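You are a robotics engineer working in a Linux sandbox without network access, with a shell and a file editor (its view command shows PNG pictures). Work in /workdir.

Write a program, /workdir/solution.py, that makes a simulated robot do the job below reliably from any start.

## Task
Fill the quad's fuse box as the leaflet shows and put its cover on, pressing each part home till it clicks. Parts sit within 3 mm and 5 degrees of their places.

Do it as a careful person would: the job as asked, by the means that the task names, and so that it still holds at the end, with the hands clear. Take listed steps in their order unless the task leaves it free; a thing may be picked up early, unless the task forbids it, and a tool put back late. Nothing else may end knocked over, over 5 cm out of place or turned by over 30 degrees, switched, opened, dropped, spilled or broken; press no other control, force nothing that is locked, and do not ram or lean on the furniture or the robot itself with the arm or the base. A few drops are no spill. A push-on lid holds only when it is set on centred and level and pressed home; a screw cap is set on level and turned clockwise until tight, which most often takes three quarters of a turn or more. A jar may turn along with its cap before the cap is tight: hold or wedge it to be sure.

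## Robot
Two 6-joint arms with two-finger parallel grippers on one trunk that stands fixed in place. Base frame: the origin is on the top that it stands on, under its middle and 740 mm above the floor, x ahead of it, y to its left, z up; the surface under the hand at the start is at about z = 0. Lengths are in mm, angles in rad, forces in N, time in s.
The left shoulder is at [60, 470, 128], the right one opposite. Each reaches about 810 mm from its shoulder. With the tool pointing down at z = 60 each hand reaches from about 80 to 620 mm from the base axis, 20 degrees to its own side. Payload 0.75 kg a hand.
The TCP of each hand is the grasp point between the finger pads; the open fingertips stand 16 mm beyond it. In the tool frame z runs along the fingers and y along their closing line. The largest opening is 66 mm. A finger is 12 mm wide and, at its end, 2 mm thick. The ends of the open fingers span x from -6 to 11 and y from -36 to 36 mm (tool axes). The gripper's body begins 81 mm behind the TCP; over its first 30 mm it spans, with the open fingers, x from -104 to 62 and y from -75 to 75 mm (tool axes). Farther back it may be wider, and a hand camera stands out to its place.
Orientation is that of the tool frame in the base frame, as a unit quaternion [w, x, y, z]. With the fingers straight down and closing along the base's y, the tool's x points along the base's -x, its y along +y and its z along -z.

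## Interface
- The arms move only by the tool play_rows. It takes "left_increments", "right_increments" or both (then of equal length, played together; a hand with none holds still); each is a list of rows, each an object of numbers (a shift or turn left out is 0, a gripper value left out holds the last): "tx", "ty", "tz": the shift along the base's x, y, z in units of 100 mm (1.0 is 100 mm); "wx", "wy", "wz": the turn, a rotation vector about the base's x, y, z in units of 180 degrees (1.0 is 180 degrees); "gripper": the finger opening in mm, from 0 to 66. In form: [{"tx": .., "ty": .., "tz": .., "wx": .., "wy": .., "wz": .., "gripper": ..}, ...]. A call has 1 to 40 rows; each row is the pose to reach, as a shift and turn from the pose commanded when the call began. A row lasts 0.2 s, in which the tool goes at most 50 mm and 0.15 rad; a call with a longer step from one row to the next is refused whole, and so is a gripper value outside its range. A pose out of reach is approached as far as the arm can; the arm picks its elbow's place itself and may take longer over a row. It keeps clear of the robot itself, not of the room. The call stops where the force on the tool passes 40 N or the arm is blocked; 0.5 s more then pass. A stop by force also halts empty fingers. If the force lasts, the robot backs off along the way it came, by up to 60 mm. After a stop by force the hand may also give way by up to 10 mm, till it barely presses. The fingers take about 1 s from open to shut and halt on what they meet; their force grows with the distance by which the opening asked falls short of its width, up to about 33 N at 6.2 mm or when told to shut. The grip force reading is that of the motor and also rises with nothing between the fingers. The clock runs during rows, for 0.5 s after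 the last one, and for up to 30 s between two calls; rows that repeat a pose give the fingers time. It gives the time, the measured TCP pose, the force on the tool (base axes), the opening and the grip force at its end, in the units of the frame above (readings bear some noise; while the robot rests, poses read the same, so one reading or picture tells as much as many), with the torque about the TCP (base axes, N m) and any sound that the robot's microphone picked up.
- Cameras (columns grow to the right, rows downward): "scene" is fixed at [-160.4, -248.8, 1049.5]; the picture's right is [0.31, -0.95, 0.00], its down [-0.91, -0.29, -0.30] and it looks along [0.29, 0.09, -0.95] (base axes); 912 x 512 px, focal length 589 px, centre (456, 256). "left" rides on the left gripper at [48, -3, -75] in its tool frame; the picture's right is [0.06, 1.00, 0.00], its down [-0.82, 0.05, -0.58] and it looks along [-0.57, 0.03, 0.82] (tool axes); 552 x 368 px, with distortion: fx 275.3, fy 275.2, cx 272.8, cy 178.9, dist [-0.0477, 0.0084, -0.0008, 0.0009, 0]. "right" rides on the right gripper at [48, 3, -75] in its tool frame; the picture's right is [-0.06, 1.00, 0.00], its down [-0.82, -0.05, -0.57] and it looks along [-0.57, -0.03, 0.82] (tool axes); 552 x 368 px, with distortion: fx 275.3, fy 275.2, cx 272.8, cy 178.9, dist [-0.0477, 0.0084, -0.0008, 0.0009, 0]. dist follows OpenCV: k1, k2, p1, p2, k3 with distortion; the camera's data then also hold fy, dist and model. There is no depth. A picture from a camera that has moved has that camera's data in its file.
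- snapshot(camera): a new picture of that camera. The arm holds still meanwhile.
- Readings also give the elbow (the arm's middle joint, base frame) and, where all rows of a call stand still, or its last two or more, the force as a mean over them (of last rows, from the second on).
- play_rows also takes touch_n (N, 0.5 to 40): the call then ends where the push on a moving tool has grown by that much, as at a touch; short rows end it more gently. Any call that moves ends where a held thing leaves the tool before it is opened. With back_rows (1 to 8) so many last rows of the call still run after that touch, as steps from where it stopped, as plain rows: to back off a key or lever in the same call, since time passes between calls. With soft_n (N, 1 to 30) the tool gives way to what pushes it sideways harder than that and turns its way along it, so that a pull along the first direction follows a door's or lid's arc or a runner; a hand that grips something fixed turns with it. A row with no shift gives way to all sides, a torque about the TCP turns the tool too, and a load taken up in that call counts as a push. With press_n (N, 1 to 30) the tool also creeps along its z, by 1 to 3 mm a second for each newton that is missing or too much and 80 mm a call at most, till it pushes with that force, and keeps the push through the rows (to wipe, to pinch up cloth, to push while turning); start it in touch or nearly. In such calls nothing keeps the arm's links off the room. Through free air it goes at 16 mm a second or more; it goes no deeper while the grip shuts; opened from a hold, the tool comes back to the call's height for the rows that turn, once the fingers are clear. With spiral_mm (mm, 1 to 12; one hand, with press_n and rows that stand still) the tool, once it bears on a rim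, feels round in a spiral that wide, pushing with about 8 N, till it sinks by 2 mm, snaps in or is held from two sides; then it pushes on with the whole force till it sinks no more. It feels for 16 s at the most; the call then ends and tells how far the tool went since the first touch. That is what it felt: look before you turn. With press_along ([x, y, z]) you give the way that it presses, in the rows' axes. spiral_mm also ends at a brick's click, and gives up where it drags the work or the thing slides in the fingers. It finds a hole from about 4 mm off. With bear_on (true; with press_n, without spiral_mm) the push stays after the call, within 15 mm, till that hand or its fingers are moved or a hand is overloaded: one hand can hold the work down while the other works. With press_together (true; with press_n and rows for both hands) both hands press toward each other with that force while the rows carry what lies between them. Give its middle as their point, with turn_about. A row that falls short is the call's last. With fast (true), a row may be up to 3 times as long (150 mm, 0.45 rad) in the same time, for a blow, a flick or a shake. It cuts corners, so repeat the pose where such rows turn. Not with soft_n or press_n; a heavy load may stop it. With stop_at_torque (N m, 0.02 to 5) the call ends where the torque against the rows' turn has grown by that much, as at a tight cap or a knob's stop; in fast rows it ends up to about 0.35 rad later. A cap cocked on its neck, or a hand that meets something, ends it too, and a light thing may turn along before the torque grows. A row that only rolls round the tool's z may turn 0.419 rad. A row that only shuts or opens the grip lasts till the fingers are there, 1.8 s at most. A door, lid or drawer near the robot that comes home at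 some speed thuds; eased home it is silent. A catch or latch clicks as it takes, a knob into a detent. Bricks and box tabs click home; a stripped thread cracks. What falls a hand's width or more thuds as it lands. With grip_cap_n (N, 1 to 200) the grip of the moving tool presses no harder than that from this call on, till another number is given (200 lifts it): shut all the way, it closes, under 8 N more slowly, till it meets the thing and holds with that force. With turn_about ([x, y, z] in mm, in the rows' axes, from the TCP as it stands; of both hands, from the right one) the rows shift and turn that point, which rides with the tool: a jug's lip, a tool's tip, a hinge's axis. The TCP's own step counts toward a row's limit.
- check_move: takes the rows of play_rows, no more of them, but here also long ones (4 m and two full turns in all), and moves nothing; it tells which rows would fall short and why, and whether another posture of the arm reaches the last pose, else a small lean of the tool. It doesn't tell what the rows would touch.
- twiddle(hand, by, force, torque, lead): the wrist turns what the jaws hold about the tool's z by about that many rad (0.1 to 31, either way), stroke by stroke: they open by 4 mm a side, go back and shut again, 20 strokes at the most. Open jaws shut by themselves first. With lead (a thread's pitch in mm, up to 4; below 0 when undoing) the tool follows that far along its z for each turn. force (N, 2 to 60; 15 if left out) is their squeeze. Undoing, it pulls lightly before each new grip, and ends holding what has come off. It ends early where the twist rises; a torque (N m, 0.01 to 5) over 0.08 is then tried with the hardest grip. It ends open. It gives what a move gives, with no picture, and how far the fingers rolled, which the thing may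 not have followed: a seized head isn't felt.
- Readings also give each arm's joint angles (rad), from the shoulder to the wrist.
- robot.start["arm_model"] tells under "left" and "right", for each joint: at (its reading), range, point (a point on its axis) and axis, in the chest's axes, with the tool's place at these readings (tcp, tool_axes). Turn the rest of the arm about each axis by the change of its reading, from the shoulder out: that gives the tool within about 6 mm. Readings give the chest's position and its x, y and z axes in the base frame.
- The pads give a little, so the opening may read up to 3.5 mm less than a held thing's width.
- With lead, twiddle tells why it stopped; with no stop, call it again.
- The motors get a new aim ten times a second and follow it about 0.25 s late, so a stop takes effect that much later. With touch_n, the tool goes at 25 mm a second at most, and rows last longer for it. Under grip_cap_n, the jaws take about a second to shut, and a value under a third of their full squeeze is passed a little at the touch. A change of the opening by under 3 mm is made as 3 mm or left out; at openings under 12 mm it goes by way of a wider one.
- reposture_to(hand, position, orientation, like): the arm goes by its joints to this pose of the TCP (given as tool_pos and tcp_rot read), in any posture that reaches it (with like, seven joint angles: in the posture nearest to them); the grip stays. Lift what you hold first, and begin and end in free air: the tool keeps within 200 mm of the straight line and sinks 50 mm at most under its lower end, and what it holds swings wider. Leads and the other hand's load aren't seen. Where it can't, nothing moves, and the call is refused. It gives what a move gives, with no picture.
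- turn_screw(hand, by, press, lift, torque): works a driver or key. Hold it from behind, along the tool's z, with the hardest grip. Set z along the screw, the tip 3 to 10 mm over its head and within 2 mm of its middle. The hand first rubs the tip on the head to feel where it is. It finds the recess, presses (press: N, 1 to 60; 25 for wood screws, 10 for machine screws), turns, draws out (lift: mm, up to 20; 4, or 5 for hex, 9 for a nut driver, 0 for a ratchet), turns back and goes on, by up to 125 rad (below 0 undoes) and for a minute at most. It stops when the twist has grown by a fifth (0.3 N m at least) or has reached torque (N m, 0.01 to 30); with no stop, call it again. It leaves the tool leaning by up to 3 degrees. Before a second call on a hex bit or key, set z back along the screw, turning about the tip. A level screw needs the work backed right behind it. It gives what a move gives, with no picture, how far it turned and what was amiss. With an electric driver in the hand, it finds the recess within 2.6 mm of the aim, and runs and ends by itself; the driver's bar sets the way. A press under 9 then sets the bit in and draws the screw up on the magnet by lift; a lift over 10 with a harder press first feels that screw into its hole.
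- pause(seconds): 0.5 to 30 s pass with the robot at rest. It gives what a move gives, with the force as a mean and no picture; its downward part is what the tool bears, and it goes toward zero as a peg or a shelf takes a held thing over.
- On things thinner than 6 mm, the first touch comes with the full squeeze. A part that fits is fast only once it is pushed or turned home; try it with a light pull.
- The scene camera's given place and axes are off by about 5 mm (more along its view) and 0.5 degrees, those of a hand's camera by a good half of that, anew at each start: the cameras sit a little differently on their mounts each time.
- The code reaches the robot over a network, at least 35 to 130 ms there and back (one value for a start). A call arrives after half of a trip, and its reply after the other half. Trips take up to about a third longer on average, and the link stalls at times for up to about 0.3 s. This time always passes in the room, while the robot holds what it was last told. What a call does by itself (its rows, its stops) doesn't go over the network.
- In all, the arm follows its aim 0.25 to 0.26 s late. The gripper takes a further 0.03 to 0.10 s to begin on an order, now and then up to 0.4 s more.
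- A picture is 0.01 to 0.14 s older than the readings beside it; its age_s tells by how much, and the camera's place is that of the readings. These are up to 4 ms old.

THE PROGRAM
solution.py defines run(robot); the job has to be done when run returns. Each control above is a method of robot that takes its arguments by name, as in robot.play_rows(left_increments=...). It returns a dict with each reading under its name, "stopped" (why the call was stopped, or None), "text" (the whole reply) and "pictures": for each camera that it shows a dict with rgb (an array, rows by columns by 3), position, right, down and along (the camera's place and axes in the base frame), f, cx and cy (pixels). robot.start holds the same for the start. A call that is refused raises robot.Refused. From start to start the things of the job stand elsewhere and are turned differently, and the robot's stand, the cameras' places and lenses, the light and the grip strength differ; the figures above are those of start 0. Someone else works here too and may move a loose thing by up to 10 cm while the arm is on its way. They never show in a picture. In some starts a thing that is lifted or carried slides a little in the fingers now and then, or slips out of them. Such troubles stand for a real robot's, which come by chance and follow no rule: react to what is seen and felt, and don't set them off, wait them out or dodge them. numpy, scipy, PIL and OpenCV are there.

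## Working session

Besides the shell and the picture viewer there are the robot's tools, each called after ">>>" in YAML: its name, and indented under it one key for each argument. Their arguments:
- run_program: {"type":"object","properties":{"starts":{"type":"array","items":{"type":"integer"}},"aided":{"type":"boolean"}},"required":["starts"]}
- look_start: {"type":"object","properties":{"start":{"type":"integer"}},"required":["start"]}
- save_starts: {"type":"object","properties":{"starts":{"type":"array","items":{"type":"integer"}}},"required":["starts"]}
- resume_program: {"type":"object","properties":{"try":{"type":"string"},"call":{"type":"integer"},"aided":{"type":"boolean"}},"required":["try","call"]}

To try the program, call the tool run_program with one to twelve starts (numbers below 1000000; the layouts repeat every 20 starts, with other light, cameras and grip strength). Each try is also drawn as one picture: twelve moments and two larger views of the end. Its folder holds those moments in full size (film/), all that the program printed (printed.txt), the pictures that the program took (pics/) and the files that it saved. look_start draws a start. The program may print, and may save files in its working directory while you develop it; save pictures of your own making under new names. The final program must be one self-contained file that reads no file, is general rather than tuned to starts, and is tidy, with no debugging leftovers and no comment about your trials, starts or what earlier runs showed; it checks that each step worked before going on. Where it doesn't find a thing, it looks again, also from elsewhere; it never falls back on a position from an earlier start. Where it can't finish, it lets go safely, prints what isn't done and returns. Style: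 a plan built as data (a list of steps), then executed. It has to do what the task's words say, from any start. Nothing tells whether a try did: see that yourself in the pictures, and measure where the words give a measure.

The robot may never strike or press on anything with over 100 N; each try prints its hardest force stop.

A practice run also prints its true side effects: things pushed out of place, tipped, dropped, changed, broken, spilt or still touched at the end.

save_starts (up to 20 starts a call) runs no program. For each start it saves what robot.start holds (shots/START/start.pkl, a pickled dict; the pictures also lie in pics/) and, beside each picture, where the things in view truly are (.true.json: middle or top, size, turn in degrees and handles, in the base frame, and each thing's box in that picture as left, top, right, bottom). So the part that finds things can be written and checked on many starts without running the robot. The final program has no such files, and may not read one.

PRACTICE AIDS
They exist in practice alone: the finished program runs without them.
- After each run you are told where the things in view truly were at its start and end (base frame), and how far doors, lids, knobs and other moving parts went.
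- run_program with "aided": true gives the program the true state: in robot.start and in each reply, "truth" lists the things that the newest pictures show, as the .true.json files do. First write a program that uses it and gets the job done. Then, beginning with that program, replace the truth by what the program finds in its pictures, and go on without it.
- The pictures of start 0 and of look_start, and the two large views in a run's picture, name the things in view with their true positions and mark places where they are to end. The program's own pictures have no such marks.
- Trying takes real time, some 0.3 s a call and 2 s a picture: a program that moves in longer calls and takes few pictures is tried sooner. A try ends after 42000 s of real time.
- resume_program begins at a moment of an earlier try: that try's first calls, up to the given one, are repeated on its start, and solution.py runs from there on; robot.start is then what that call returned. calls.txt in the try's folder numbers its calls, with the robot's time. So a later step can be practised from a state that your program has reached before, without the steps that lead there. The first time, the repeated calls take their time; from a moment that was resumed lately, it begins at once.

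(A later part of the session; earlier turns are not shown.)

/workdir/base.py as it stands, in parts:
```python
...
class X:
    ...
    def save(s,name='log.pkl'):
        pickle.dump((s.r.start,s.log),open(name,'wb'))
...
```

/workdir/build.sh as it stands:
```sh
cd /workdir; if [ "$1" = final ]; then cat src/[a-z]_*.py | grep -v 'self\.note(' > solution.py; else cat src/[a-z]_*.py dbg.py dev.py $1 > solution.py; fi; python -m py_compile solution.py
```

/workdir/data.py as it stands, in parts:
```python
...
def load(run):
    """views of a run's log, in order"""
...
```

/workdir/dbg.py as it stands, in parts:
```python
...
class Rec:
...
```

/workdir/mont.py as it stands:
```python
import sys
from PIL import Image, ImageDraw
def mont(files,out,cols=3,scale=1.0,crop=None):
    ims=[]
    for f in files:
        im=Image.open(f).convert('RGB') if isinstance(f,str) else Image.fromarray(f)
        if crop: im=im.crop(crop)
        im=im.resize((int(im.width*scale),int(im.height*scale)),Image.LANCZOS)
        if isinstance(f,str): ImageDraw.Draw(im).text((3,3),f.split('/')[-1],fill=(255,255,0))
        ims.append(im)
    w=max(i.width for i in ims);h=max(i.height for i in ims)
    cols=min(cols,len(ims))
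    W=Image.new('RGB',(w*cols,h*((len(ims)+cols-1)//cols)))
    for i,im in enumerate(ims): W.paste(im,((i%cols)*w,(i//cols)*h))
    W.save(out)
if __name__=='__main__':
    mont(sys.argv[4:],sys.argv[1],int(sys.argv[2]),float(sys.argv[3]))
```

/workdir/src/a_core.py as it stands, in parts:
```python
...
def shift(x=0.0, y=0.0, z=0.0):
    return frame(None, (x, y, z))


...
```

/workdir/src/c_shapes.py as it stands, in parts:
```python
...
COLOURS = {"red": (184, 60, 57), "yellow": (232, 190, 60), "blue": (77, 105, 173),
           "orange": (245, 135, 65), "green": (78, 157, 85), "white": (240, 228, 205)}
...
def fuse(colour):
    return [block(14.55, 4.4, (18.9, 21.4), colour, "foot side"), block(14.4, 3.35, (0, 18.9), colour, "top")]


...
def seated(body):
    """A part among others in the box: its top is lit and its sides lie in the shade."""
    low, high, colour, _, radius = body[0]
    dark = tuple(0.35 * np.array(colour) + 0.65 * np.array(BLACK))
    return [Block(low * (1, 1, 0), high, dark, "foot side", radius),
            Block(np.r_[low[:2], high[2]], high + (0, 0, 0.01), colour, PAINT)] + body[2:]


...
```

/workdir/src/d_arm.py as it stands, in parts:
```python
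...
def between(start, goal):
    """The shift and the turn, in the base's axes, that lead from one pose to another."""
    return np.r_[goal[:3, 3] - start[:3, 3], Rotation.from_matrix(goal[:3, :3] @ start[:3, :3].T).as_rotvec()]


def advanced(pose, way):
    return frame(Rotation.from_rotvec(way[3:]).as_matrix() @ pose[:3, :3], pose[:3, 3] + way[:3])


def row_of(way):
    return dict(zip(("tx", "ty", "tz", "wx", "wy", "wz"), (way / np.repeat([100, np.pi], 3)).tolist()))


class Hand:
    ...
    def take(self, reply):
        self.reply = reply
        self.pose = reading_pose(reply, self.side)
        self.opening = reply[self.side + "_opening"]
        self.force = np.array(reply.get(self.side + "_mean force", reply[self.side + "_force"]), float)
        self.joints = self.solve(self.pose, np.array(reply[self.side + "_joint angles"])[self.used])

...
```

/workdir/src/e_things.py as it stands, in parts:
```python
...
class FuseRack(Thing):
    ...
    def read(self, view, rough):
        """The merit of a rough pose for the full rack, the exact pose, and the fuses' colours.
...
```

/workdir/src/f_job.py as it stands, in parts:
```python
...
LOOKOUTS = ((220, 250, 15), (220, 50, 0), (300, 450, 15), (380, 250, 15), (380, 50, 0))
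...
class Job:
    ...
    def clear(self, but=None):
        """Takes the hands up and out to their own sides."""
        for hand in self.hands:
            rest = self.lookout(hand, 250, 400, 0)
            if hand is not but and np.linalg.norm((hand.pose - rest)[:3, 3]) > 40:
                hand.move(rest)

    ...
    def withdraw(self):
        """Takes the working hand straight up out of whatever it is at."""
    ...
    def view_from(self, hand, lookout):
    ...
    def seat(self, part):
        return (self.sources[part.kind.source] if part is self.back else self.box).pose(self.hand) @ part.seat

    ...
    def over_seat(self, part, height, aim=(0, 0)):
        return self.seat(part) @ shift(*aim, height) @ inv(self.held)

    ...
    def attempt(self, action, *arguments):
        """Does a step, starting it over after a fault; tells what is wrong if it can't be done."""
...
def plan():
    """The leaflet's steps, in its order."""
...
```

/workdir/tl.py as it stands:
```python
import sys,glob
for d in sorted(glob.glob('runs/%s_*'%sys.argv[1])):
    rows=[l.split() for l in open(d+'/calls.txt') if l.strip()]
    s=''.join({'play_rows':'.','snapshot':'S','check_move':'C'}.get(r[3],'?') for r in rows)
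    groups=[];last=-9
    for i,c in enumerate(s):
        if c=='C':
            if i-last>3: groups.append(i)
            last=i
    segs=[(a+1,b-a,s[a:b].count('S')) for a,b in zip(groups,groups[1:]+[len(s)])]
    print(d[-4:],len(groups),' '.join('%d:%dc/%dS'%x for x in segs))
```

```bash
cd /workdir && ls *.py src; cat t_drop2.py; grep -l "resume\|Replay" *.py | head; python - <<'E'
import pickle,glob,numpy as np
for d in sorted(glob.glob('runs/03[38]_*')+glob.glob('runs/031_*')+glob.glob('runs/028_*')):
    try: N=pickle.load(open(d+'/notes.pkl','rb'))
    except Exception as e: print(d,e); continue
    out=[]
    for side in ('left','right'):
        j=[n[5][2] for n in N if n[1]=='play' and n[2]==side and n[4][2,3]<135]
        out.append(round(min(j),2) if j else None)
    print(d[-13:],out,end=' | ')
E
```

```text
armfit.py
armfit2.py
ba0.py
ba1.py
ba2.py
ba3.py
base.py
calls.py
col.py
data.py
dbg.py
dev.py
e_work_old.py
ed.py
fin.py
final_037.py
geo.py
kin.py
lint.py
mont.py
moves.py
p1.py
p10.py
p2.py
p3.py
p4.py
p5.py
p6.py
p7.py
p8.py
p9.py
replay.py
s1.py
s10.py
s11.py
s12.py
s13.py
s14.py
s15.py
s16.py
s17.py
s18.py
s19.py
s2.py
s20.py
s21.py
s22.py
s3.py
s4.py
s5.py
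s6.py
s7.py
s8.py
s9.py
slides.py
solution.py
t1.py
t10.py
t11.py
t12.py
t13.py
t2.py
t3.py
t4.py
t5.py
t6.py
t7.py
t8.py
t9.py
t_box.py
t_box2.py
t_box3.py
t_chk.py
t_cov.py
t_drop.py
t_drop2.py
t_feel.py
t_feel2.py
t_feel3.py
t_feel4.py
t_grip.py
t_near.py
t_put.py
t_reach.py
t_redo.py
tl.py

src:
a_core.py
b_edges.py
c_shapes.py
d_arm.py
e_things.py
f_job.py

def _drop(job, part):
    rng=np.random.default_rng(int(os.getcwd().split('start')[-1])*7+3)
    job.take(part); hand=job.hand
    goal=shift(z=15)@job.over_seat(part,63)
    start,way=hand.pose,between(hand.pose,goal)
    n=9; parts=np.arange(1,n+1)/n
    rows=[row_of(between(hand.command,advanced(advanced(start,way*p**2*(3-2*p)),hand.lag))) for p in parts]
    k=int(rng.integers(1,8)); rows[k]['gripper']=34.
    hand.take(job.robot.play_rows(**{hand.side+'_increments':rows})); hand.command=hand.pose; hand.slack=np.zeros(6); hand.least_opening=0
    job.held=None
    job.withdraw()
    job.clear(); r=job.robot.snapshot(camera='scene')
    print('drop',k,[(t['centre'],t['tilt'],t['yaw']) for t in r.get('truth',[]) if 'relay' in t['name']])
_plan=plan
def plan():
    s=_plan()
    return [s[0],s[2],s[8],('drop',_drop,s[9][2]),s[9],s[-1]]
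replay.py
028_start1020 [np.float64(0.51), np.float64(1.74)] | 028_start1021 [np.float64(0.59), np.float64(1.77)] | 028_start1022 [np.float64(0.73), np.float64(1.74)] | 028_start1023 [np.float64(0.61), np.float64(1.75)] | 028_start1024 [np.float64(0.6), np.float64(1.75)] | 028_start1025 [np.float64(0.65), np.float64(1.95)] | 028_start1026 [np.float64(0.5), np.float64(1.72)] | 028_start1027 [np.float64(0.62), np.float64(1.76)] | 028_start1028 [np.float64(0.6), np.float64(1.74)] | 028_start1029 [np.float64(0.47), np.float64(1.73)] | 028_start1030 [np.float64(0.49), np.float64(1.77)] | 028_start1031 [np.float64(0.27), np.float64(1.68)] | 031_start1000 [np.float64(0.38), np.float64(0.57)] | 031_start1002 [np.float64(0.46), np.float64(0.77)] | 031_start1003 [np.float64(0.52), np.float64(0.28)] | 031_start1004 [np.float64(0.56), np.float64(1.55)] | 031_start1005 [np.float64(0.6), np.float64(0.65)] | 031_start1006 [np.float64(0.45), None] | 031_start1007 [np.float64(0.74), np.float64(0.72)] | 031_start1008 [np.float64(0.52), None] | 031_start1009 [np.float64(0.74), np.float64(0.81)] | 031_start1012 [np.float64(0.46), np.float64(1.34)] | 031_start1014 [np.float64(0.5), np.float64(0.83)] | 031_start1017 [np.float64(0.74), np.float64(0.67)] | 033_start1060 [np.float64(0.75), np.float64(1.72)] | 033_start1061 [np.float64(0.5), np.float64(1.74)] | 033_start1062 [np.float64(0.51), np.float64(1.77)] | 033_start1063 [np.float64(0.74), np.float64(1.74)] | 033_start1064 [np.float64(0.49), np.float64(1.74)] | 033_start1065 [np.float64(0.71), np.float64(0.61)] | 033_start1066 [np.float64(0.51), np.float64(1.82)] | 033_start1067 [np.float64(0.75), np.float64(1.76)] | 033_start1071 [np.float64(0.46), np.float64(1.72)] | 033_start1072 [np.float64(0.53), np.float64(1.72)] | 033_start1074 [np.float64(0.35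), np.float64(1.72)] | 033_start1076 [np.float64(0.49), np.float64(1.7)] | 038_start1148 [np.float64(0.14), np.float64(1.74)] | 038_start1150 [np.float64(0.51), np.float64(1.81)] | 038_start1153 [np.float64(0.51), np.float64(1.74)] | 038_start1159 [np.float64(0.73), np.float64(1.71)] | 038_start1168 [np.float64(0.55), np.float64(1.72)] | 038_start1188 [np.float64(0.53), np.float64(1.7)] | 
```

```bash
cd /workdir && cat replay.py; cat t_put.py | head -30; grep -n "note(" src/f_job.py | cut -c1-140; python - <<'E'
import pickle,glob,numpy as np
for d in ['runs/028_start1031','runs/033_start1074','runs/031_start1000','runs/038_start1148']:
    N=pickle.load(open(d+'/notes.pkl','rb'))
    print(d,[(n[0],round(float(n[5][2]),2),int(n[4][2,3])) for n in N if n[1]=='play' and n[2]=='left' and n[4][2,3]<135 and n[5][2]<0.42][:14])
E
```

```text
import pickle,glob,sys,os
for f in sorted(glob.glob('/workdir/src/[a-e]_*.py')): exec(compile(open(f).read(),f,'exec'))
Job.note=lambda *a:None
class Replay:
    def __init__(s,run): s.start,s.log=pickle.load(open(f'/workdir/runs/{run}/log.pkl','rb')); s.i=0
    def __getattr__(s,n):
        def f(**k):
            m,_,r=s.log[s.i]; assert m==n,(s.i,m,n); s.i+=1; return r
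        return f
r=Replay('010_start16'); job=Job(r); job.prepare(); job.survey(job.box)
for part in plan()[:7]: job.fit(part)
print(r.i)
st=dict(start=r.start,hands=[{k:v for k,v in h.__dict__.items() if k!='robot'} for h in job.hands],box=(job.box.guess,job.box.poses))
pickle.dump(st,open('/workdir/state16.pkl','wb'))

_aim=Job.aim; DONE=set()
def _aim2(self,part):
    _aim(self,part)
    if part.name in ('yellow fuse','winch relay','cover') and part.name not in DONE:
        DONE.add(part.name); self.put_back(); print('put back',part.name,len(self.robot.log)); raise Stuck('test')
Job.aim=_aim2
100:            self.note("survey", thing, station, hits, number)
133:            self.note("see", thing, view, pose, merit, wide, prior)
153:            self.note("colours", colours, round(merit, 2), untwist(inv(rack.guess) @ view.pose @ pose)[:3].round(), np.round([r[0] for r
246:        self.note("lifted", hand, part)
269:        self.note("feel", part, view, pose, merit, hand, still)
312:            self.note("hover", hand, part)
321:        self.note("shifted", view, pose, share, change)
330:        self.note("sink", self.hand, part, aim)
403:        self.note("relaxed", self.hand, part)
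416:        self.note("clicked", self.hand, part)
465:                self.note("colours", "spot", lean, spots[index][:2, 3].round(), round(heading(spots[index])), crowds[index].round(3), le
480:        self.note("strays", view, strays)
517:                self.note("colours", "down", (hand.pose - goal)[:3, 3].round(1), hand.force.round())
555:            self.note("colours", "option", round(heading(hold)), lean, "room", round(room), "crowd", self.crowding(poses).round(2), "sho
556:        self.note("neighbours", stray, neighbours)
559:                self.note("colours", "chosen", round(_, 1))
618:                self.note("fault", fault)
runs/028_start1031 [(52, 0.27, 114), (53, 0.34, 103), (89, 0.31, 110)]
runs/033_start1074 [(227, 0.35, 84)]
runs/031_start1000 [(133, 0.38, 126)]
runs/038_start1148 [(248, 0.29, 117), (249, 0.26, 120), (250, 0.22, 125), (251, 0.27, 116), (253, 0.29, 109), (254, 0.27, 101), (255, 0.21, 102), (256, 0.24, 110), (258, 0.27, 72), (259, 0.28, 77), (260, 0.26, 84), (261, 0.33, 71), (262, 0.21, 86), (263, 0.2, 104)]
```

```bash
cd /workdir && cp -r src src_bak037 && cat > t_res.py <<'E'

import json
def _cover(r): return [(t['centre'],t['tilt'],t['yaw']) for t in r.get('truth',[]) or [] if 'cover' in t['name']]
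def _dropc(job, part, k):
    job.take(part); hand=job.hand
    goal=shift(z=15)@job.over_seat(part,part.kind.prongs+52)
    start,way=hand.pose,between(hand.pose,goal)
    n=12; parts=np.arange(1,n+1)/n
    rows=[row_of(between(hand.command,advanced(advanced(start,way*p**2*(3-2*p)),hand.lag))) for p in parts]
    rows[k]['gripper']=58.
    rows=rows[:k+4]
    hand.take(job.robot.play_rows(**{hand.side+'_increments':rows})); hand.command=hand.pose; hand.slack=np.zeros(6); hand.least_opening=0
    job.held=None
    job.withdraw()
    job.clear(); r=job.robot.snapshot(camera='scene')
    print('drop',k,'call',len(job.robot.log),_cover(r))
    return _cover(r)
def _job(robot):
    global LOG
    LOG=open('notes.txt','w'); now=robot.start; robot=Rec(robot)
    n=os.getcwd().split('start')[-1].split('_')[0]
    robot.start=pickle.load(open(f'/workdir/shots/{n}/start.pkl','rb'))
    job=Job(robot)
    for h in job.hands: h.take(now); h.command=h.pose
    o={5:(100,0),11:(150,-50),12:(150,-50),14:(150,-50),16:(150,-50)}.get(int(n)%20,(0,0))
    job.box.guess=shift(131+o[0],-97+o[1],33)
    job.sources['relays'].guess=shift(106+o[0],-306+o[1],19); job.sources['relays'].parts={}
    f=job.sources['fuses']; f.guess=shift(131+o[0],163+o[1],19); f.parts={20:fuse(COLOURS['white'])}; f.colours={20:'white'}
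    steps=plan()
    for s in steps[3:10]: job.box.parts[s[2].seat[1,3]]=seated(s[2].body)
    return job,robot,steps
def run(robot):
    job,robot,steps=_job(robot); rng=np.random.default_rng()
    try:
        job.attempt(Job.find,'cover')
        c=[]
        def d(job,part): c[:]=_dropc(job,part,int(rng.integers(2,10)))
        job.attempt(d,steps[-2][2])
        for hand in job.hands:
            for lo in LOOKOUTS[:1 if hand.side=='left' else 3]: job.view_from(hand,lo)
        job.clear()
    finally: robot.save()
E
sh build.sh t_res.py; python tl.py 037 | awk '{print $1, $NF, $(NF-1), $(NF-2)}'; tail -n +390 runs/037_start1145/calls.txt | head -8
```

```text
1145 396:54c/10S 337:59c/12S 280:57c/11S
1148 507:55c/10S 495:12c/3S 425:70c/12S
1149 405:52c/10S 326:79c/14S 275:51c/11S
1150 449:55c/10S 378:71c/12S 321:57c/11S
1151 418:56c/10S 360:58c/12S 306:54c/11S
1153 436:56c/10S 332:104c/15S 279:53c/11S
1155 406:53c/10S 335:71c/12S 281:54c/11S
1157 399:55c/10S 329:70c/12S 277:52c/11S
1158 509:61c/10S 447:62c/4S 413:34c/3S
1159 580:54c/10S 519:61c/4S 480:39c/4S
1160 444:54c/10S 364:80c/15S 310:54c/11S
1166 432:55c/10S 356:76c/12S 300:56c/11S
390 595.3 s snapshot
391 596.9 s play_rows
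392 598.2 s play_rows
393 600.0 s play_rows
394 603.6 s play_rows
395 603.7 s snapshot
396 608.3 s check_move
397 612.1 s play_rows
```

>>> save_starts:
  starts: [1145,1149,1150,1151,1153,1155,1157,1160,1166,1148,1158]

```text
shots/1145: start.pkl, pics/000_scene.true.json, pics/000_right.true.json, pics/000_left.true.json
shots/1149: start.pkl, pics/000_scene.true.json, pics/000_right.true.json, pics/000_left.true.json
shots/1150: start.pkl, pics/000_scene.true.json, pics/000_right.true.json, pics/000_left.true.json
shots/1151: start.pkl, pics/000_scene.true.json, pics/000_right.true.json, pics/000_left.true.json
shots/1153: start.pkl, pics/000_scene.true.json, pics/000_right.true.json, pics/000_left.true.json
shots/1155: start.pkl, pics/000_scene.true.json, pics/000_right.true.json, pics/000_left.true.json
shots/1157: start.pkl, pics/000_scene.true.json, pics/000_right.true.json, pics/000_left.true.json
shots/1160: start.pkl, pics/000_scene.true.json, pics/000_right.true.json, pics/000_left.true.json
shots/1166: start.pkl, pics/000_scene.true.json, pics/000_right.true.json, pics/000_left.true.json
shots/1148: start.pkl, pics/000_scene.true.json, pics/000_right.true.json, pics/000_left.true.json
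shots/1158: start.pkl, pics/000_scene.true.json, pics/000_right.true.json, pics/000_left.true.json
```

>>> resume_program:
  try: "037_start1145"
  call: 394
  aided: true

```text
start 1145: the program ran to its end; ended at 667 s after 34 calls; force stops 0; side effects: none; picture: runs/040_start1145/film.png
truly, at the start (base frame, mm): yellow maxi fuse middle [228.0, 100.0, 23.0], turned -90.0 degrees; green maxi fuse middle [228.0, 220.0, 23.0], turned -90.0 degrees; orange maxi fuse middle [228.0, 60.0, 23.0], turned -90.0 degrees; red maxi fuse middle [228.0, 140.0, 23.0], turned -90.0 degrees; blue maxi fuse middle [228.0, 260.0, 23.0], turned -90.0 degrees; cube relay middle [203.0, -281.0, 26.0], turned -90.0 degrees; cube relay middle [203.0, -339.0, 26.0], turned -90.0 degrees; clear fuse cover middle [274.0, -357.0, 23.0], turned -98.0 degrees; white maxi fuse middle [228.0, 180.0, 23.0], turned -90.0 degrees; fuse box leaflet middle [502.0, -354.0, 133.0], turned -79.0 degrees
truly, at the end (base frame, mm): yellow maxi fuse middle [228.0, -47.0, 38.0], turned -90.0 degrees; green maxi fuse middle [229.0, -101.0, 38.0], turned -90.0 degrees; orange maxi fuse middle [227.0, -83.0, 38.0], turned -90.0 degrees; red maxi fuse middle [228.0, -29.0, 38.0], turned -90.0 degrees; blue maxi fuse middle [229.0, -65.0, 38.0], turned -90.0 degrees; cube relay middle [228.0, -129.0, 40.0], turned -91.0 degrees; cube relay middle [228.0, -163.0, 40.0], turned -90.0 degrees; clear fuse cover middle [259.0, -338.0, 23.0], turned -87.0 degrees; fuse box leaflet middle [502.0, -354.0, 133.0], turned -79.0 degrees; white maxi fuse middle [228.0, 180.0, 23.0], turned -90.0 degrees; flashlight middle [538.0, 485.0, 22.0], turned -35.0 degrees
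drop 2 call 24 [([259.0, -338.0, 23.0], 0, -87.0)]
```

```bash
cd /workdir && python - <<'E'
s=open('t_res.py').read()
s=s.replace("""        job.attempt(Job.find,'cover')
        c=[]
        def d(job,part): c[:]=_dropc(job,part,int(rng.integers(2,10)))
        job.attempt(d,steps[-2][2])
""","""        c=[]
        def d(job,part): c[:]=_dropc(job,part,int(rng.integers(3,11)))
        for _ in range(3):
            job.attempt(Job.find,'cover')
            job.attempt(d,steps[-2][2])
            if not c or c[0][1]>2 or c[0][0][2]>24: break
""")
open('t_res.py','w').write(s)
E
sh build.sh t_res.py
```

```text
(no output)
```

>>> resume_program:
  try: "037_start1145"
  call: 394
  aided: true

```text
start 1145: the program ran to its end; ended at 668 s after 35 calls; force stops 0; side effects: none; picture: runs/041_start1145/film.png
truly, at the start (base frame, mm): yellow maxi fuse middle [228.0, 100.0, 23.0], turned -90.0 degrees; green maxi fuse middle [228.0, 220.0, 23.0], turned -90.0 degrees; orange maxi fuse middle [228.0, 60.0, 23.0], turned -90.0 degrees; red maxi fuse middle [228.0, 140.0, 23.0], turned -90.0 degrees; blue maxi fuse middle [228.0, 260.0, 23.0], turned -90.0 degrees; cube relay middle [203.0, -281.0, 26.0], turned -90.0 degrees; cube relay middle [203.0, -339.0, 26.0], turned -90.0 degrees; clear fuse cover middle [274.0, -357.0, 23.0], turned -98.0 degrees; white maxi fuse middle [228.0, 180.0, 23.0], turned -90.0 degrees; fuse box leaflet middle [502.0, -354.0, 133.0], turned -79.0 degrees
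truly, at the end (base frame, mm): yellow maxi fuse middle [228.0, -47.0, 38.0], turned -90.0 degrees; green maxi fuse middle [229.0, -101.0, 38.0], turned -90.0 degrees; orange maxi fuse middle [227.0, -83.0, 38.0], turned -90.0 degrees; red maxi fuse middle [228.0, -29.0, 38.0], turned -90.0 degrees; blue maxi fuse middle [229.0, -65.0, 38.0], turned -90.0 degrees; cube relay middle [228.0, -129.0, 40.0], turned -91.0 degrees; cube relay middle [228.0, -163.0, 40.0], turned -90.0 degrees; clear fuse cover middle [234.0, -132.0, 62.0], turned -91.0 degrees; fuse box leaflet middle [502.0, -354.0, 133.0], turned -79.0 degrees; white maxi fuse middle [228.0, 180.0, 23.0], turned -90.0 degrees; flashlight middle [538.0, 485.0, 22.0], turned -35.0 degrees
drop 10 call 25 [([234.0, -132.0, 62.0], 18, -91.0)]
```

>>> resume_program:
  try: "037_start1149"
  call: 403
  aided: true

```text
start 1149: the program ran to its end; ended at 706 s after 41 calls; force stops 0; side effects: none; picture: runs/042_start1149/film.png
truly, at the start (base frame, mm): yellow maxi fuse middle [128.0, 100.0, 23.0], turned -90.0 degrees; green maxi fuse middle [128.0, 220.0, 23.0], turned -90.0 degrees; orange maxi fuse middle [128.0, 60.0, 23.0], turned -90.0 degrees; red maxi fuse middle [128.0, 140.0, 23.0], turned -90.0 degrees; blue maxi fuse middle [128.0, 260.0, 23.0], turned -90.0 degrees; cube relay middle [103.0, -281.0, 26.0], turned -90.0 degrees; cube relay middle [103.0, -339.0, 26.0], turned -90.0 degrees; clear fuse cover middle [238.0, -345.0, 23.0], turned -110.0 degrees; fuse box leaflet middle [440.0, -320.0, 133.0], turned -85.0 degrees; white maxi fuse middle [128.0, 180.0, 23.0], turned -90.0 degrees; flashlight middle [438.0, 485.0, 22.0], turned -35.0 degrees
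truly, at the end (base frame, mm): yellow maxi fuse middle [129.0, -47.0, 38.0], turned -90.0 degrees; green maxi fuse middle [128.0, -101.0, 38.0], turned -90.0 degrees; orange maxi fuse middle [129.0, -83.0, 39.0], turned -90.0 degrees; red maxi fuse middle [129.0, -29.0, 38.0], turned -90.0 degrees; blue maxi fuse middle [128.0, -65.0, 37.0], turned -90.0 degrees; cube relay middle [128.0, -129.0, 40.0], turned -90.0 degrees; cube relay middle [128.0, -163.0, 41.0], turned -90.0 degrees; clear fuse cover middle [274.0, -177.0, 23.0], turned -105.0 degrees; fuse box leaflet middle [440.0, -320.0, 133.0], turned -85.0 degrees; flashlight middle [438.0, 485.0, 22.0], turned -35.0 degrees; white maxi fuse middle [128.0, 180.0, 23.0], turned -90.0 degrees
drop 8 call 31 [([274.0, -177.0, 23.0], 180, -105.0)]
```

>>> resume_program:
  try: "037_start1151"
  call: 416
  aided: true

```text
start 1151: the program ran to its end; ended at 704 s after 34 calls; force stops 0; side effects: none; picture: runs/043_start1151/film.png
truly, at the start (base frame, mm): yellow maxi fuse middle [278.0, 50.0, 23.0], turned -90.0 degrees; green maxi fuse middle [278.0, 170.0, 23.0], turned -90.0 degrees; orange maxi fuse middle [278.0, 10.0, 23.0], turned -90.0 degrees; red maxi fuse middle [278.0, 90.0, 23.0], turned -90.0 degrees; blue maxi fuse middle [278.0, 210.0, 23.0], turned -90.0 degrees; cube relay middle [253.0, -331.0, 26.0], turned -90.0 degrees; cube relay middle [253.0, -389.0, 26.0], turned -90.0 degrees; clear fuse cover middle [335.0, -392.0, 23.0], turned -84.0 degrees; white maxi fuse middle [278.0, 130.0, 23.0], turned -90.0 degrees; fuse box leaflet middle [559.0, -379.0, 133.0], turned -106.0 degrees
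truly, at the end (base frame, mm): yellow maxi fuse middle [277.0, -97.0, 38.0], turned -90.0 degrees; green maxi fuse middle [277.0, -151.0, 38.0], turned -90.0 degrees; orange maxi fuse middle [278.0, -133.0, 38.0], turned -90.0 degrees; red maxi fuse middle [278.0, -79.0, 38.0], turned -90.0 degrees; blue maxi fuse middle [278.0, -115.0, 38.0], turned -90.0 degrees; cube relay middle [278.0, -179.0, 40.0], turned -90.0 degrees; cube relay middle [278.0, -213.0, 40.0], turned -90.0 degrees; clear fuse cover middle [419.0, -215.0, 23.0], turned -99.0 degrees; fuse box leaflet middle [559.0, -379.0, 133.0], turned -106.0 degrees; white maxi fuse middle [278.0, 130.0, 23.0], turned -90.0 degrees
drop 8 call 24 [([419.0, -215.0, 23.0], 180, -99.0)]
```

>>> resume_program:
  try: "037_start1155"
  call: 404
  aided: true

```text
start 1155: the program ran to its end; ended at 702 s after 35 calls; force stops 0; side effects: none; picture: runs/044_start1155/film.png
truly, at the start (base frame, mm): yellow maxi fuse middle [128.0, 100.0, 23.0], turned -90.0 degrees; green maxi fuse middle [128.0, 220.0, 23.0], turned -90.0 degrees; orange maxi fuse middle [128.0, 60.0, 23.0], turned -90.0 degrees; red maxi fuse middle [128.0, 140.0, 23.0], turned -90.0 degrees; blue maxi fuse middle [128.0, 260.0, 23.0], turned -90.0 degrees; cube relay middle [103.0, -281.0, 26.0], turned -90.0 degrees; cube relay middle [103.0, -339.0, 26.0], turned -90.0 degrees; clear fuse cover middle [198.0, -312.0, 23.0], turned -87.0 degrees; fuse box leaflet middle [389.0, -381.0, 133.0], turned -93.0 degrees; white maxi fuse middle [128.0, 180.0, 23.0], turned -90.0 degrees; flashlight middle [438.0, 485.0, 22.0], turned -35.0 degrees
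truly, at the end (base frame, mm): yellow maxi fuse middle [128.0, -47.0, 38.0], turned -90.0 degrees; green maxi fuse middle [128.0, -101.0, 38.0], turned -90.0 degrees; orange maxi fuse middle [128.0, -83.0, 39.0], turned -90.0 degrees; red maxi fuse middle [128.0, -29.0, 38.0], turned -90.0 degrees; blue maxi fuse middle [128.0, -65.0, 38.0], turned -90.0 degrees; cube relay middle [128.0, -129.0, 40.0], turned -90.0 degrees; cube relay middle [128.0, -163.0, 40.0], turned -89.0 degrees; clear fuse cover middle [249.0, -177.0, 27.0], turned -143.0 degrees; fuse box leaflet middle [389.0, -381.0, 133.0], turned -93.0 degrees; flashlight middle [438.0, 485.0, 22.0], turned -35.0 degrees; white maxi fuse middle [128.0, 180.0, 23.0], turned -90.0 degrees
drop 8 call 25 [([249.0, -177.0, 27.0], 94, -143.0)]
```

>>> resume_program:
  try: "037_start1157"
  call: 397
  aided: true

```text
start 1157: the program ran to its end; ended at 675 s after 34 calls; force stops 0; side effects: none; picture: runs/045_start1157/film.png
truly, at the start (base frame, mm): yellow maxi fuse middle [128.0, 100.0, 23.0], turned -90.0 degrees; green maxi fuse middle [128.0, 220.0, 23.0], turned -90.0 degrees; orange maxi fuse middle [128.0, 60.0, 23.0], turned -90.0 degrees; red maxi fuse middle [128.0, 140.0, 23.0], turned -90.0 degrees; blue maxi fuse middle [128.0, 260.0, 23.0], turned -90.0 degrees; cube relay middle [103.0, -281.0, 26.0], turned -90.0 degrees; cube relay middle [103.0, -339.0, 26.0], turned -90.0 degrees; clear fuse cover middle [210.0, -322.0, 23.0], turned -101.0 degrees; fuse box leaflet middle [396.0, -373.0, 133.0], turned -94.0 degrees; white maxi fuse middle [128.0, 180.0, 23.0], turned -90.0 degrees; flashlight middle [438.0, 485.0, 22.0], turned -35.0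 degrees
truly, at the end (base frame, mm): yellow maxi fuse middle [128.0, -47.0, 39.0], turned -90.0 degrees; green maxi fuse middle [129.0, -101.0, 38.0], turned -90.0 degrees; orange maxi fuse middle [128.0, -83.0, 38.0], turned -90.0 degrees; red maxi fuse middle [129.0, -29.0, 38.0], turned -90.0 degrees; blue maxi fuse middle [129.0, -65.0, 38.0], turned -90.0 degrees; cube relay middle [128.0, -129.0, 40.0], turned -90.0 degrees; cube relay middle [128.0, -163.0, 40.0], turned -90.0 degrees; clear fuse cover middle [293.0, -162.0, 25.0], turned -101.0 degrees; fuse box leaflet middle [397.0, -373.0, 133.0], turned -95.0 degrees; flashlight middle [438.0, 485.0, 22.0], turned -35.0 degrees; white maxi fuse middle [128.0, 180.0, 23.0], turned -90.0 degrees
drop 9 call 24 [([293.0, -162.0, 25.0], 90, -101.0)]
```

>>> resume_program:
  try: "037_start1160"
  call: 442
  aided: true

```text
start 1160: the program ran to its end; ended at 789 s after 44 calls; force stops 0; side effects: none; picture: runs/046_start1160/film.png
truly, at the start (base frame, mm): yellow maxi fuse middle [128.0, 100.0, 23.0], turned -90.0 degrees; green maxi fuse middle [128.0, 220.0, 23.0], turned -90.0 degrees; orange maxi fuse middle [128.0, 60.0, 23.0], turned -90.0 degrees; red maxi fuse middle [128.0, 140.0, 23.0], turned -90.0 degrees; blue maxi fuse middle [128.0, 260.0, 23.0], turned -90.0 degrees; cube relay middle [103.0, -281.0, 26.0], turned -90.0 degrees; cube relay middle [103.0, -339.0, 26.0], turned -90.0 degrees; clear fuse cover middle [194.0, -312.0, 23.0], turned -105.0 degrees; fuse box leaflet middle [396.0, -359.0, 133.0], turned -79.0 degrees; white maxi fuse middle [128.0, 180.0, 23.0], turned -90.0 degrees; flashlight middle [438.0, 485.0, 22.0], turned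 -35.0 degrees
truly, at the end (base frame, mm): yellow maxi fuse middle [127.0, -47.0, 38.0], turned -90.0 degrees; green maxi fuse middle [127.0, -101.0, 38.0], turned -90.0 degrees; orange maxi fuse middle [127.0, -83.0, 37.0], turned -90.0 degrees; red maxi fuse middle [127.0, -29.0, 38.0], turned -90.0 degrees; blue maxi fuse middle [127.0, -65.0, 38.0], turned -90.0 degrees; cube relay middle [128.0, -129.0, 40.0], turned -90.0 degrees; cube relay middle [128.0, -163.0, 40.0], turned -90.0 degrees; clear fuse cover middle [227.0, -179.0, 23.0], turned -123.0 degrees; fuse box leaflet middle [397.0, -360.0, 133.0], turned -79.0 degrees; flashlight middle [438.0, 485.0, 22.0], turned -35.0 degrees; white maxi fuse middle [128.0, 180.0, 23.0], turned -90.0 degrees
drop 9 call 34 [([227.0, -179.0, 23.0], 180, -123.0)]
```

>>> resume_program:
  try: "037_start1166"
  call: 430
  aided: true

```text
start 1166: the program ran to its end; ended at 728 s after 34 calls; force stops 0; side effects: none; picture: runs/047_start1166/film.png
truly, at the start (base frame, mm): yellow maxi fuse middle [128.0, 100.0, 23.0], turned -90.0 degrees; green maxi fuse middle [128.0, 220.0, 23.0], turned -90.0 degrees; orange maxi fuse middle [128.0, 60.0, 23.0], turned -90.0 degrees; red maxi fuse middle [128.0, 140.0, 23.0], turned -90.0 degrees; blue maxi fuse middle [128.0, 260.0, 23.0], turned -90.0 degrees; cube relay middle [103.0, -281.0, 26.0], turned -90.0 degrees; cube relay middle [103.0, -339.0, 26.0], turned -90.0 degrees; clear fuse cover middle [198.0, -269.0, 23.0], turned -105.0 degrees; fuse box leaflet middle [377.0, -332.0, 133.0], turned -87.0 degrees; white maxi fuse middle [128.0, 180.0, 23.0], turned -90.0 degrees; flashlight middle [438.0, 485.0, 22.0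], turned -35.0 degrees
truly, at the end (base frame, mm): yellow maxi fuse middle [128.0, -47.0, 38.0], turned -90.0 degrees; green maxi fuse middle [128.0, -101.0, 38.0], turned -90.0 degrees; orange maxi fuse middle [128.0, -83.0, 38.0], turned -90.0 degrees; red maxi fuse middle [127.0, -29.0, 38.0], turned -90.0 degrees; blue maxi fuse middle [128.0, -65.0, 38.0], turned -90.0 degrees; cube relay middle [128.0, -129.0, 40.0], turned -90.0 degrees; cube relay middle [128.0, -163.0, 40.0], turned -90.0 degrees; clear fuse cover middle [236.0, -167.0, 23.0], turned -99.0 degrees; fuse box leaflet middle [377.0, -333.0, 133.0], turned -87.0 degrees; flashlight middle [438.0, 485.0, 22.0], turned -35.0 degrees; white maxi fuse middle [128.0, 180.0, 23.0], turned -90.0 degrees
drop 8 call 24 [([236.0, -167.0, 23.0], 180, -99.0)]
```

>>> resume_program:
  try: "037_start1153"
  call: 434
  aided: true

```text
start 1153: the program ran to its end; ended at 789 s after 44 calls; force stops 0; side effects: none; picture: runs/048_start1153/film.png
truly, at the start (base frame, mm): yellow maxi fuse middle [128.0, 100.0, 23.0], turned -90.0 degrees; green maxi fuse middle [128.0, 220.0, 23.0], turned -90.0 degrees; orange maxi fuse middle [128.0, 60.0, 23.0], turned -90.0 degrees; red maxi fuse middle [128.0, 140.0, 23.0], turned -90.0 degrees; blue maxi fuse middle [128.0, 260.0, 23.0], turned -90.0 degrees; cube relay middle [103.0, -281.0, 26.0], turned -90.0 degrees; cube relay middle [103.0, -339.0, 26.0], turned -90.0 degrees; clear fuse cover middle [200.0, -328.0, 23.0], turned -98.0 degrees; fuse box leaflet middle [378.0, -307.0, 133.0], turned -81.0 degrees; white maxi fuse middle [128.0, 180.0, 23.0], turned -90.0 degrees; flashlight middle [438.0, 485.0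, 22.0], turned -35.0 degrees
truly, at the end (base frame, mm): yellow maxi fuse middle [129.0, -47.0, 38.0], turned -90.0 degrees; green maxi fuse middle [128.0, -101.0, 38.0], turned -90.0 degrees; orange maxi fuse middle [128.0, -83.0, 37.0], turned -90.0 degrees; red maxi fuse middle [128.0, -29.0, 38.0], turned -90.0 degrees; blue maxi fuse middle [128.0, -65.0, 39.0], turned -90.0 degrees; cube relay middle [128.0, -129.0, 41.0], turned -90.0 degrees; cube relay middle [128.0, -163.0, 40.0], turned -90.0 degrees; clear fuse cover middle [232.0, -176.0, 23.0], turned -81.0 degrees; fuse box leaflet middle [378.0, -307.0, 133.0], turned -82.0 degrees; flashlight middle [438.0, 485.0, 22.0], turned -35.0 degrees; white maxi fuse middle [128.0, 180.0, 23.0], turned -90.0 degrees
drop 7 call 34 [([232.0, -176.0, 23.0], 180, -81.0)]
```

```bash
cd /workdir && cp final_037.py solution.py && ls runs | tail -10 && ls runs/042_start1149 | head -30 && python - <<'E'
import pickle,numpy as np,glob
from mont import mont
ims=[]
for d in ['041_start1145','042_start1149','044_start1155']:
    start,log=pickle.load(open(f'runs/{d}/log.pkl','rb'))
    S=[(i,k['camera'],r) for i,(n,k,r) in enumerate(log) if n=='snapshot']
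    for i,c,r in [S[-3],S[-1]]: ims.append(np.asarray(r['pictures'][c]['rgb']))
mont(ims,'/tmp/m.png',2,1.2)
E
```

```text
038_start1188
040_start1145
041_start1145
042_start1149
043_start1151
044_start1155
045_start1157
046_start1160
047_start1166
048_start1153
calls.txt
d011_see.jpg
d014_see.jpg
d017_see.jpg
d019_see.jpg
d026_feel.jpg
film
film.png
log.pkl
notes.txt
pics
printed.txt
solution.py
```

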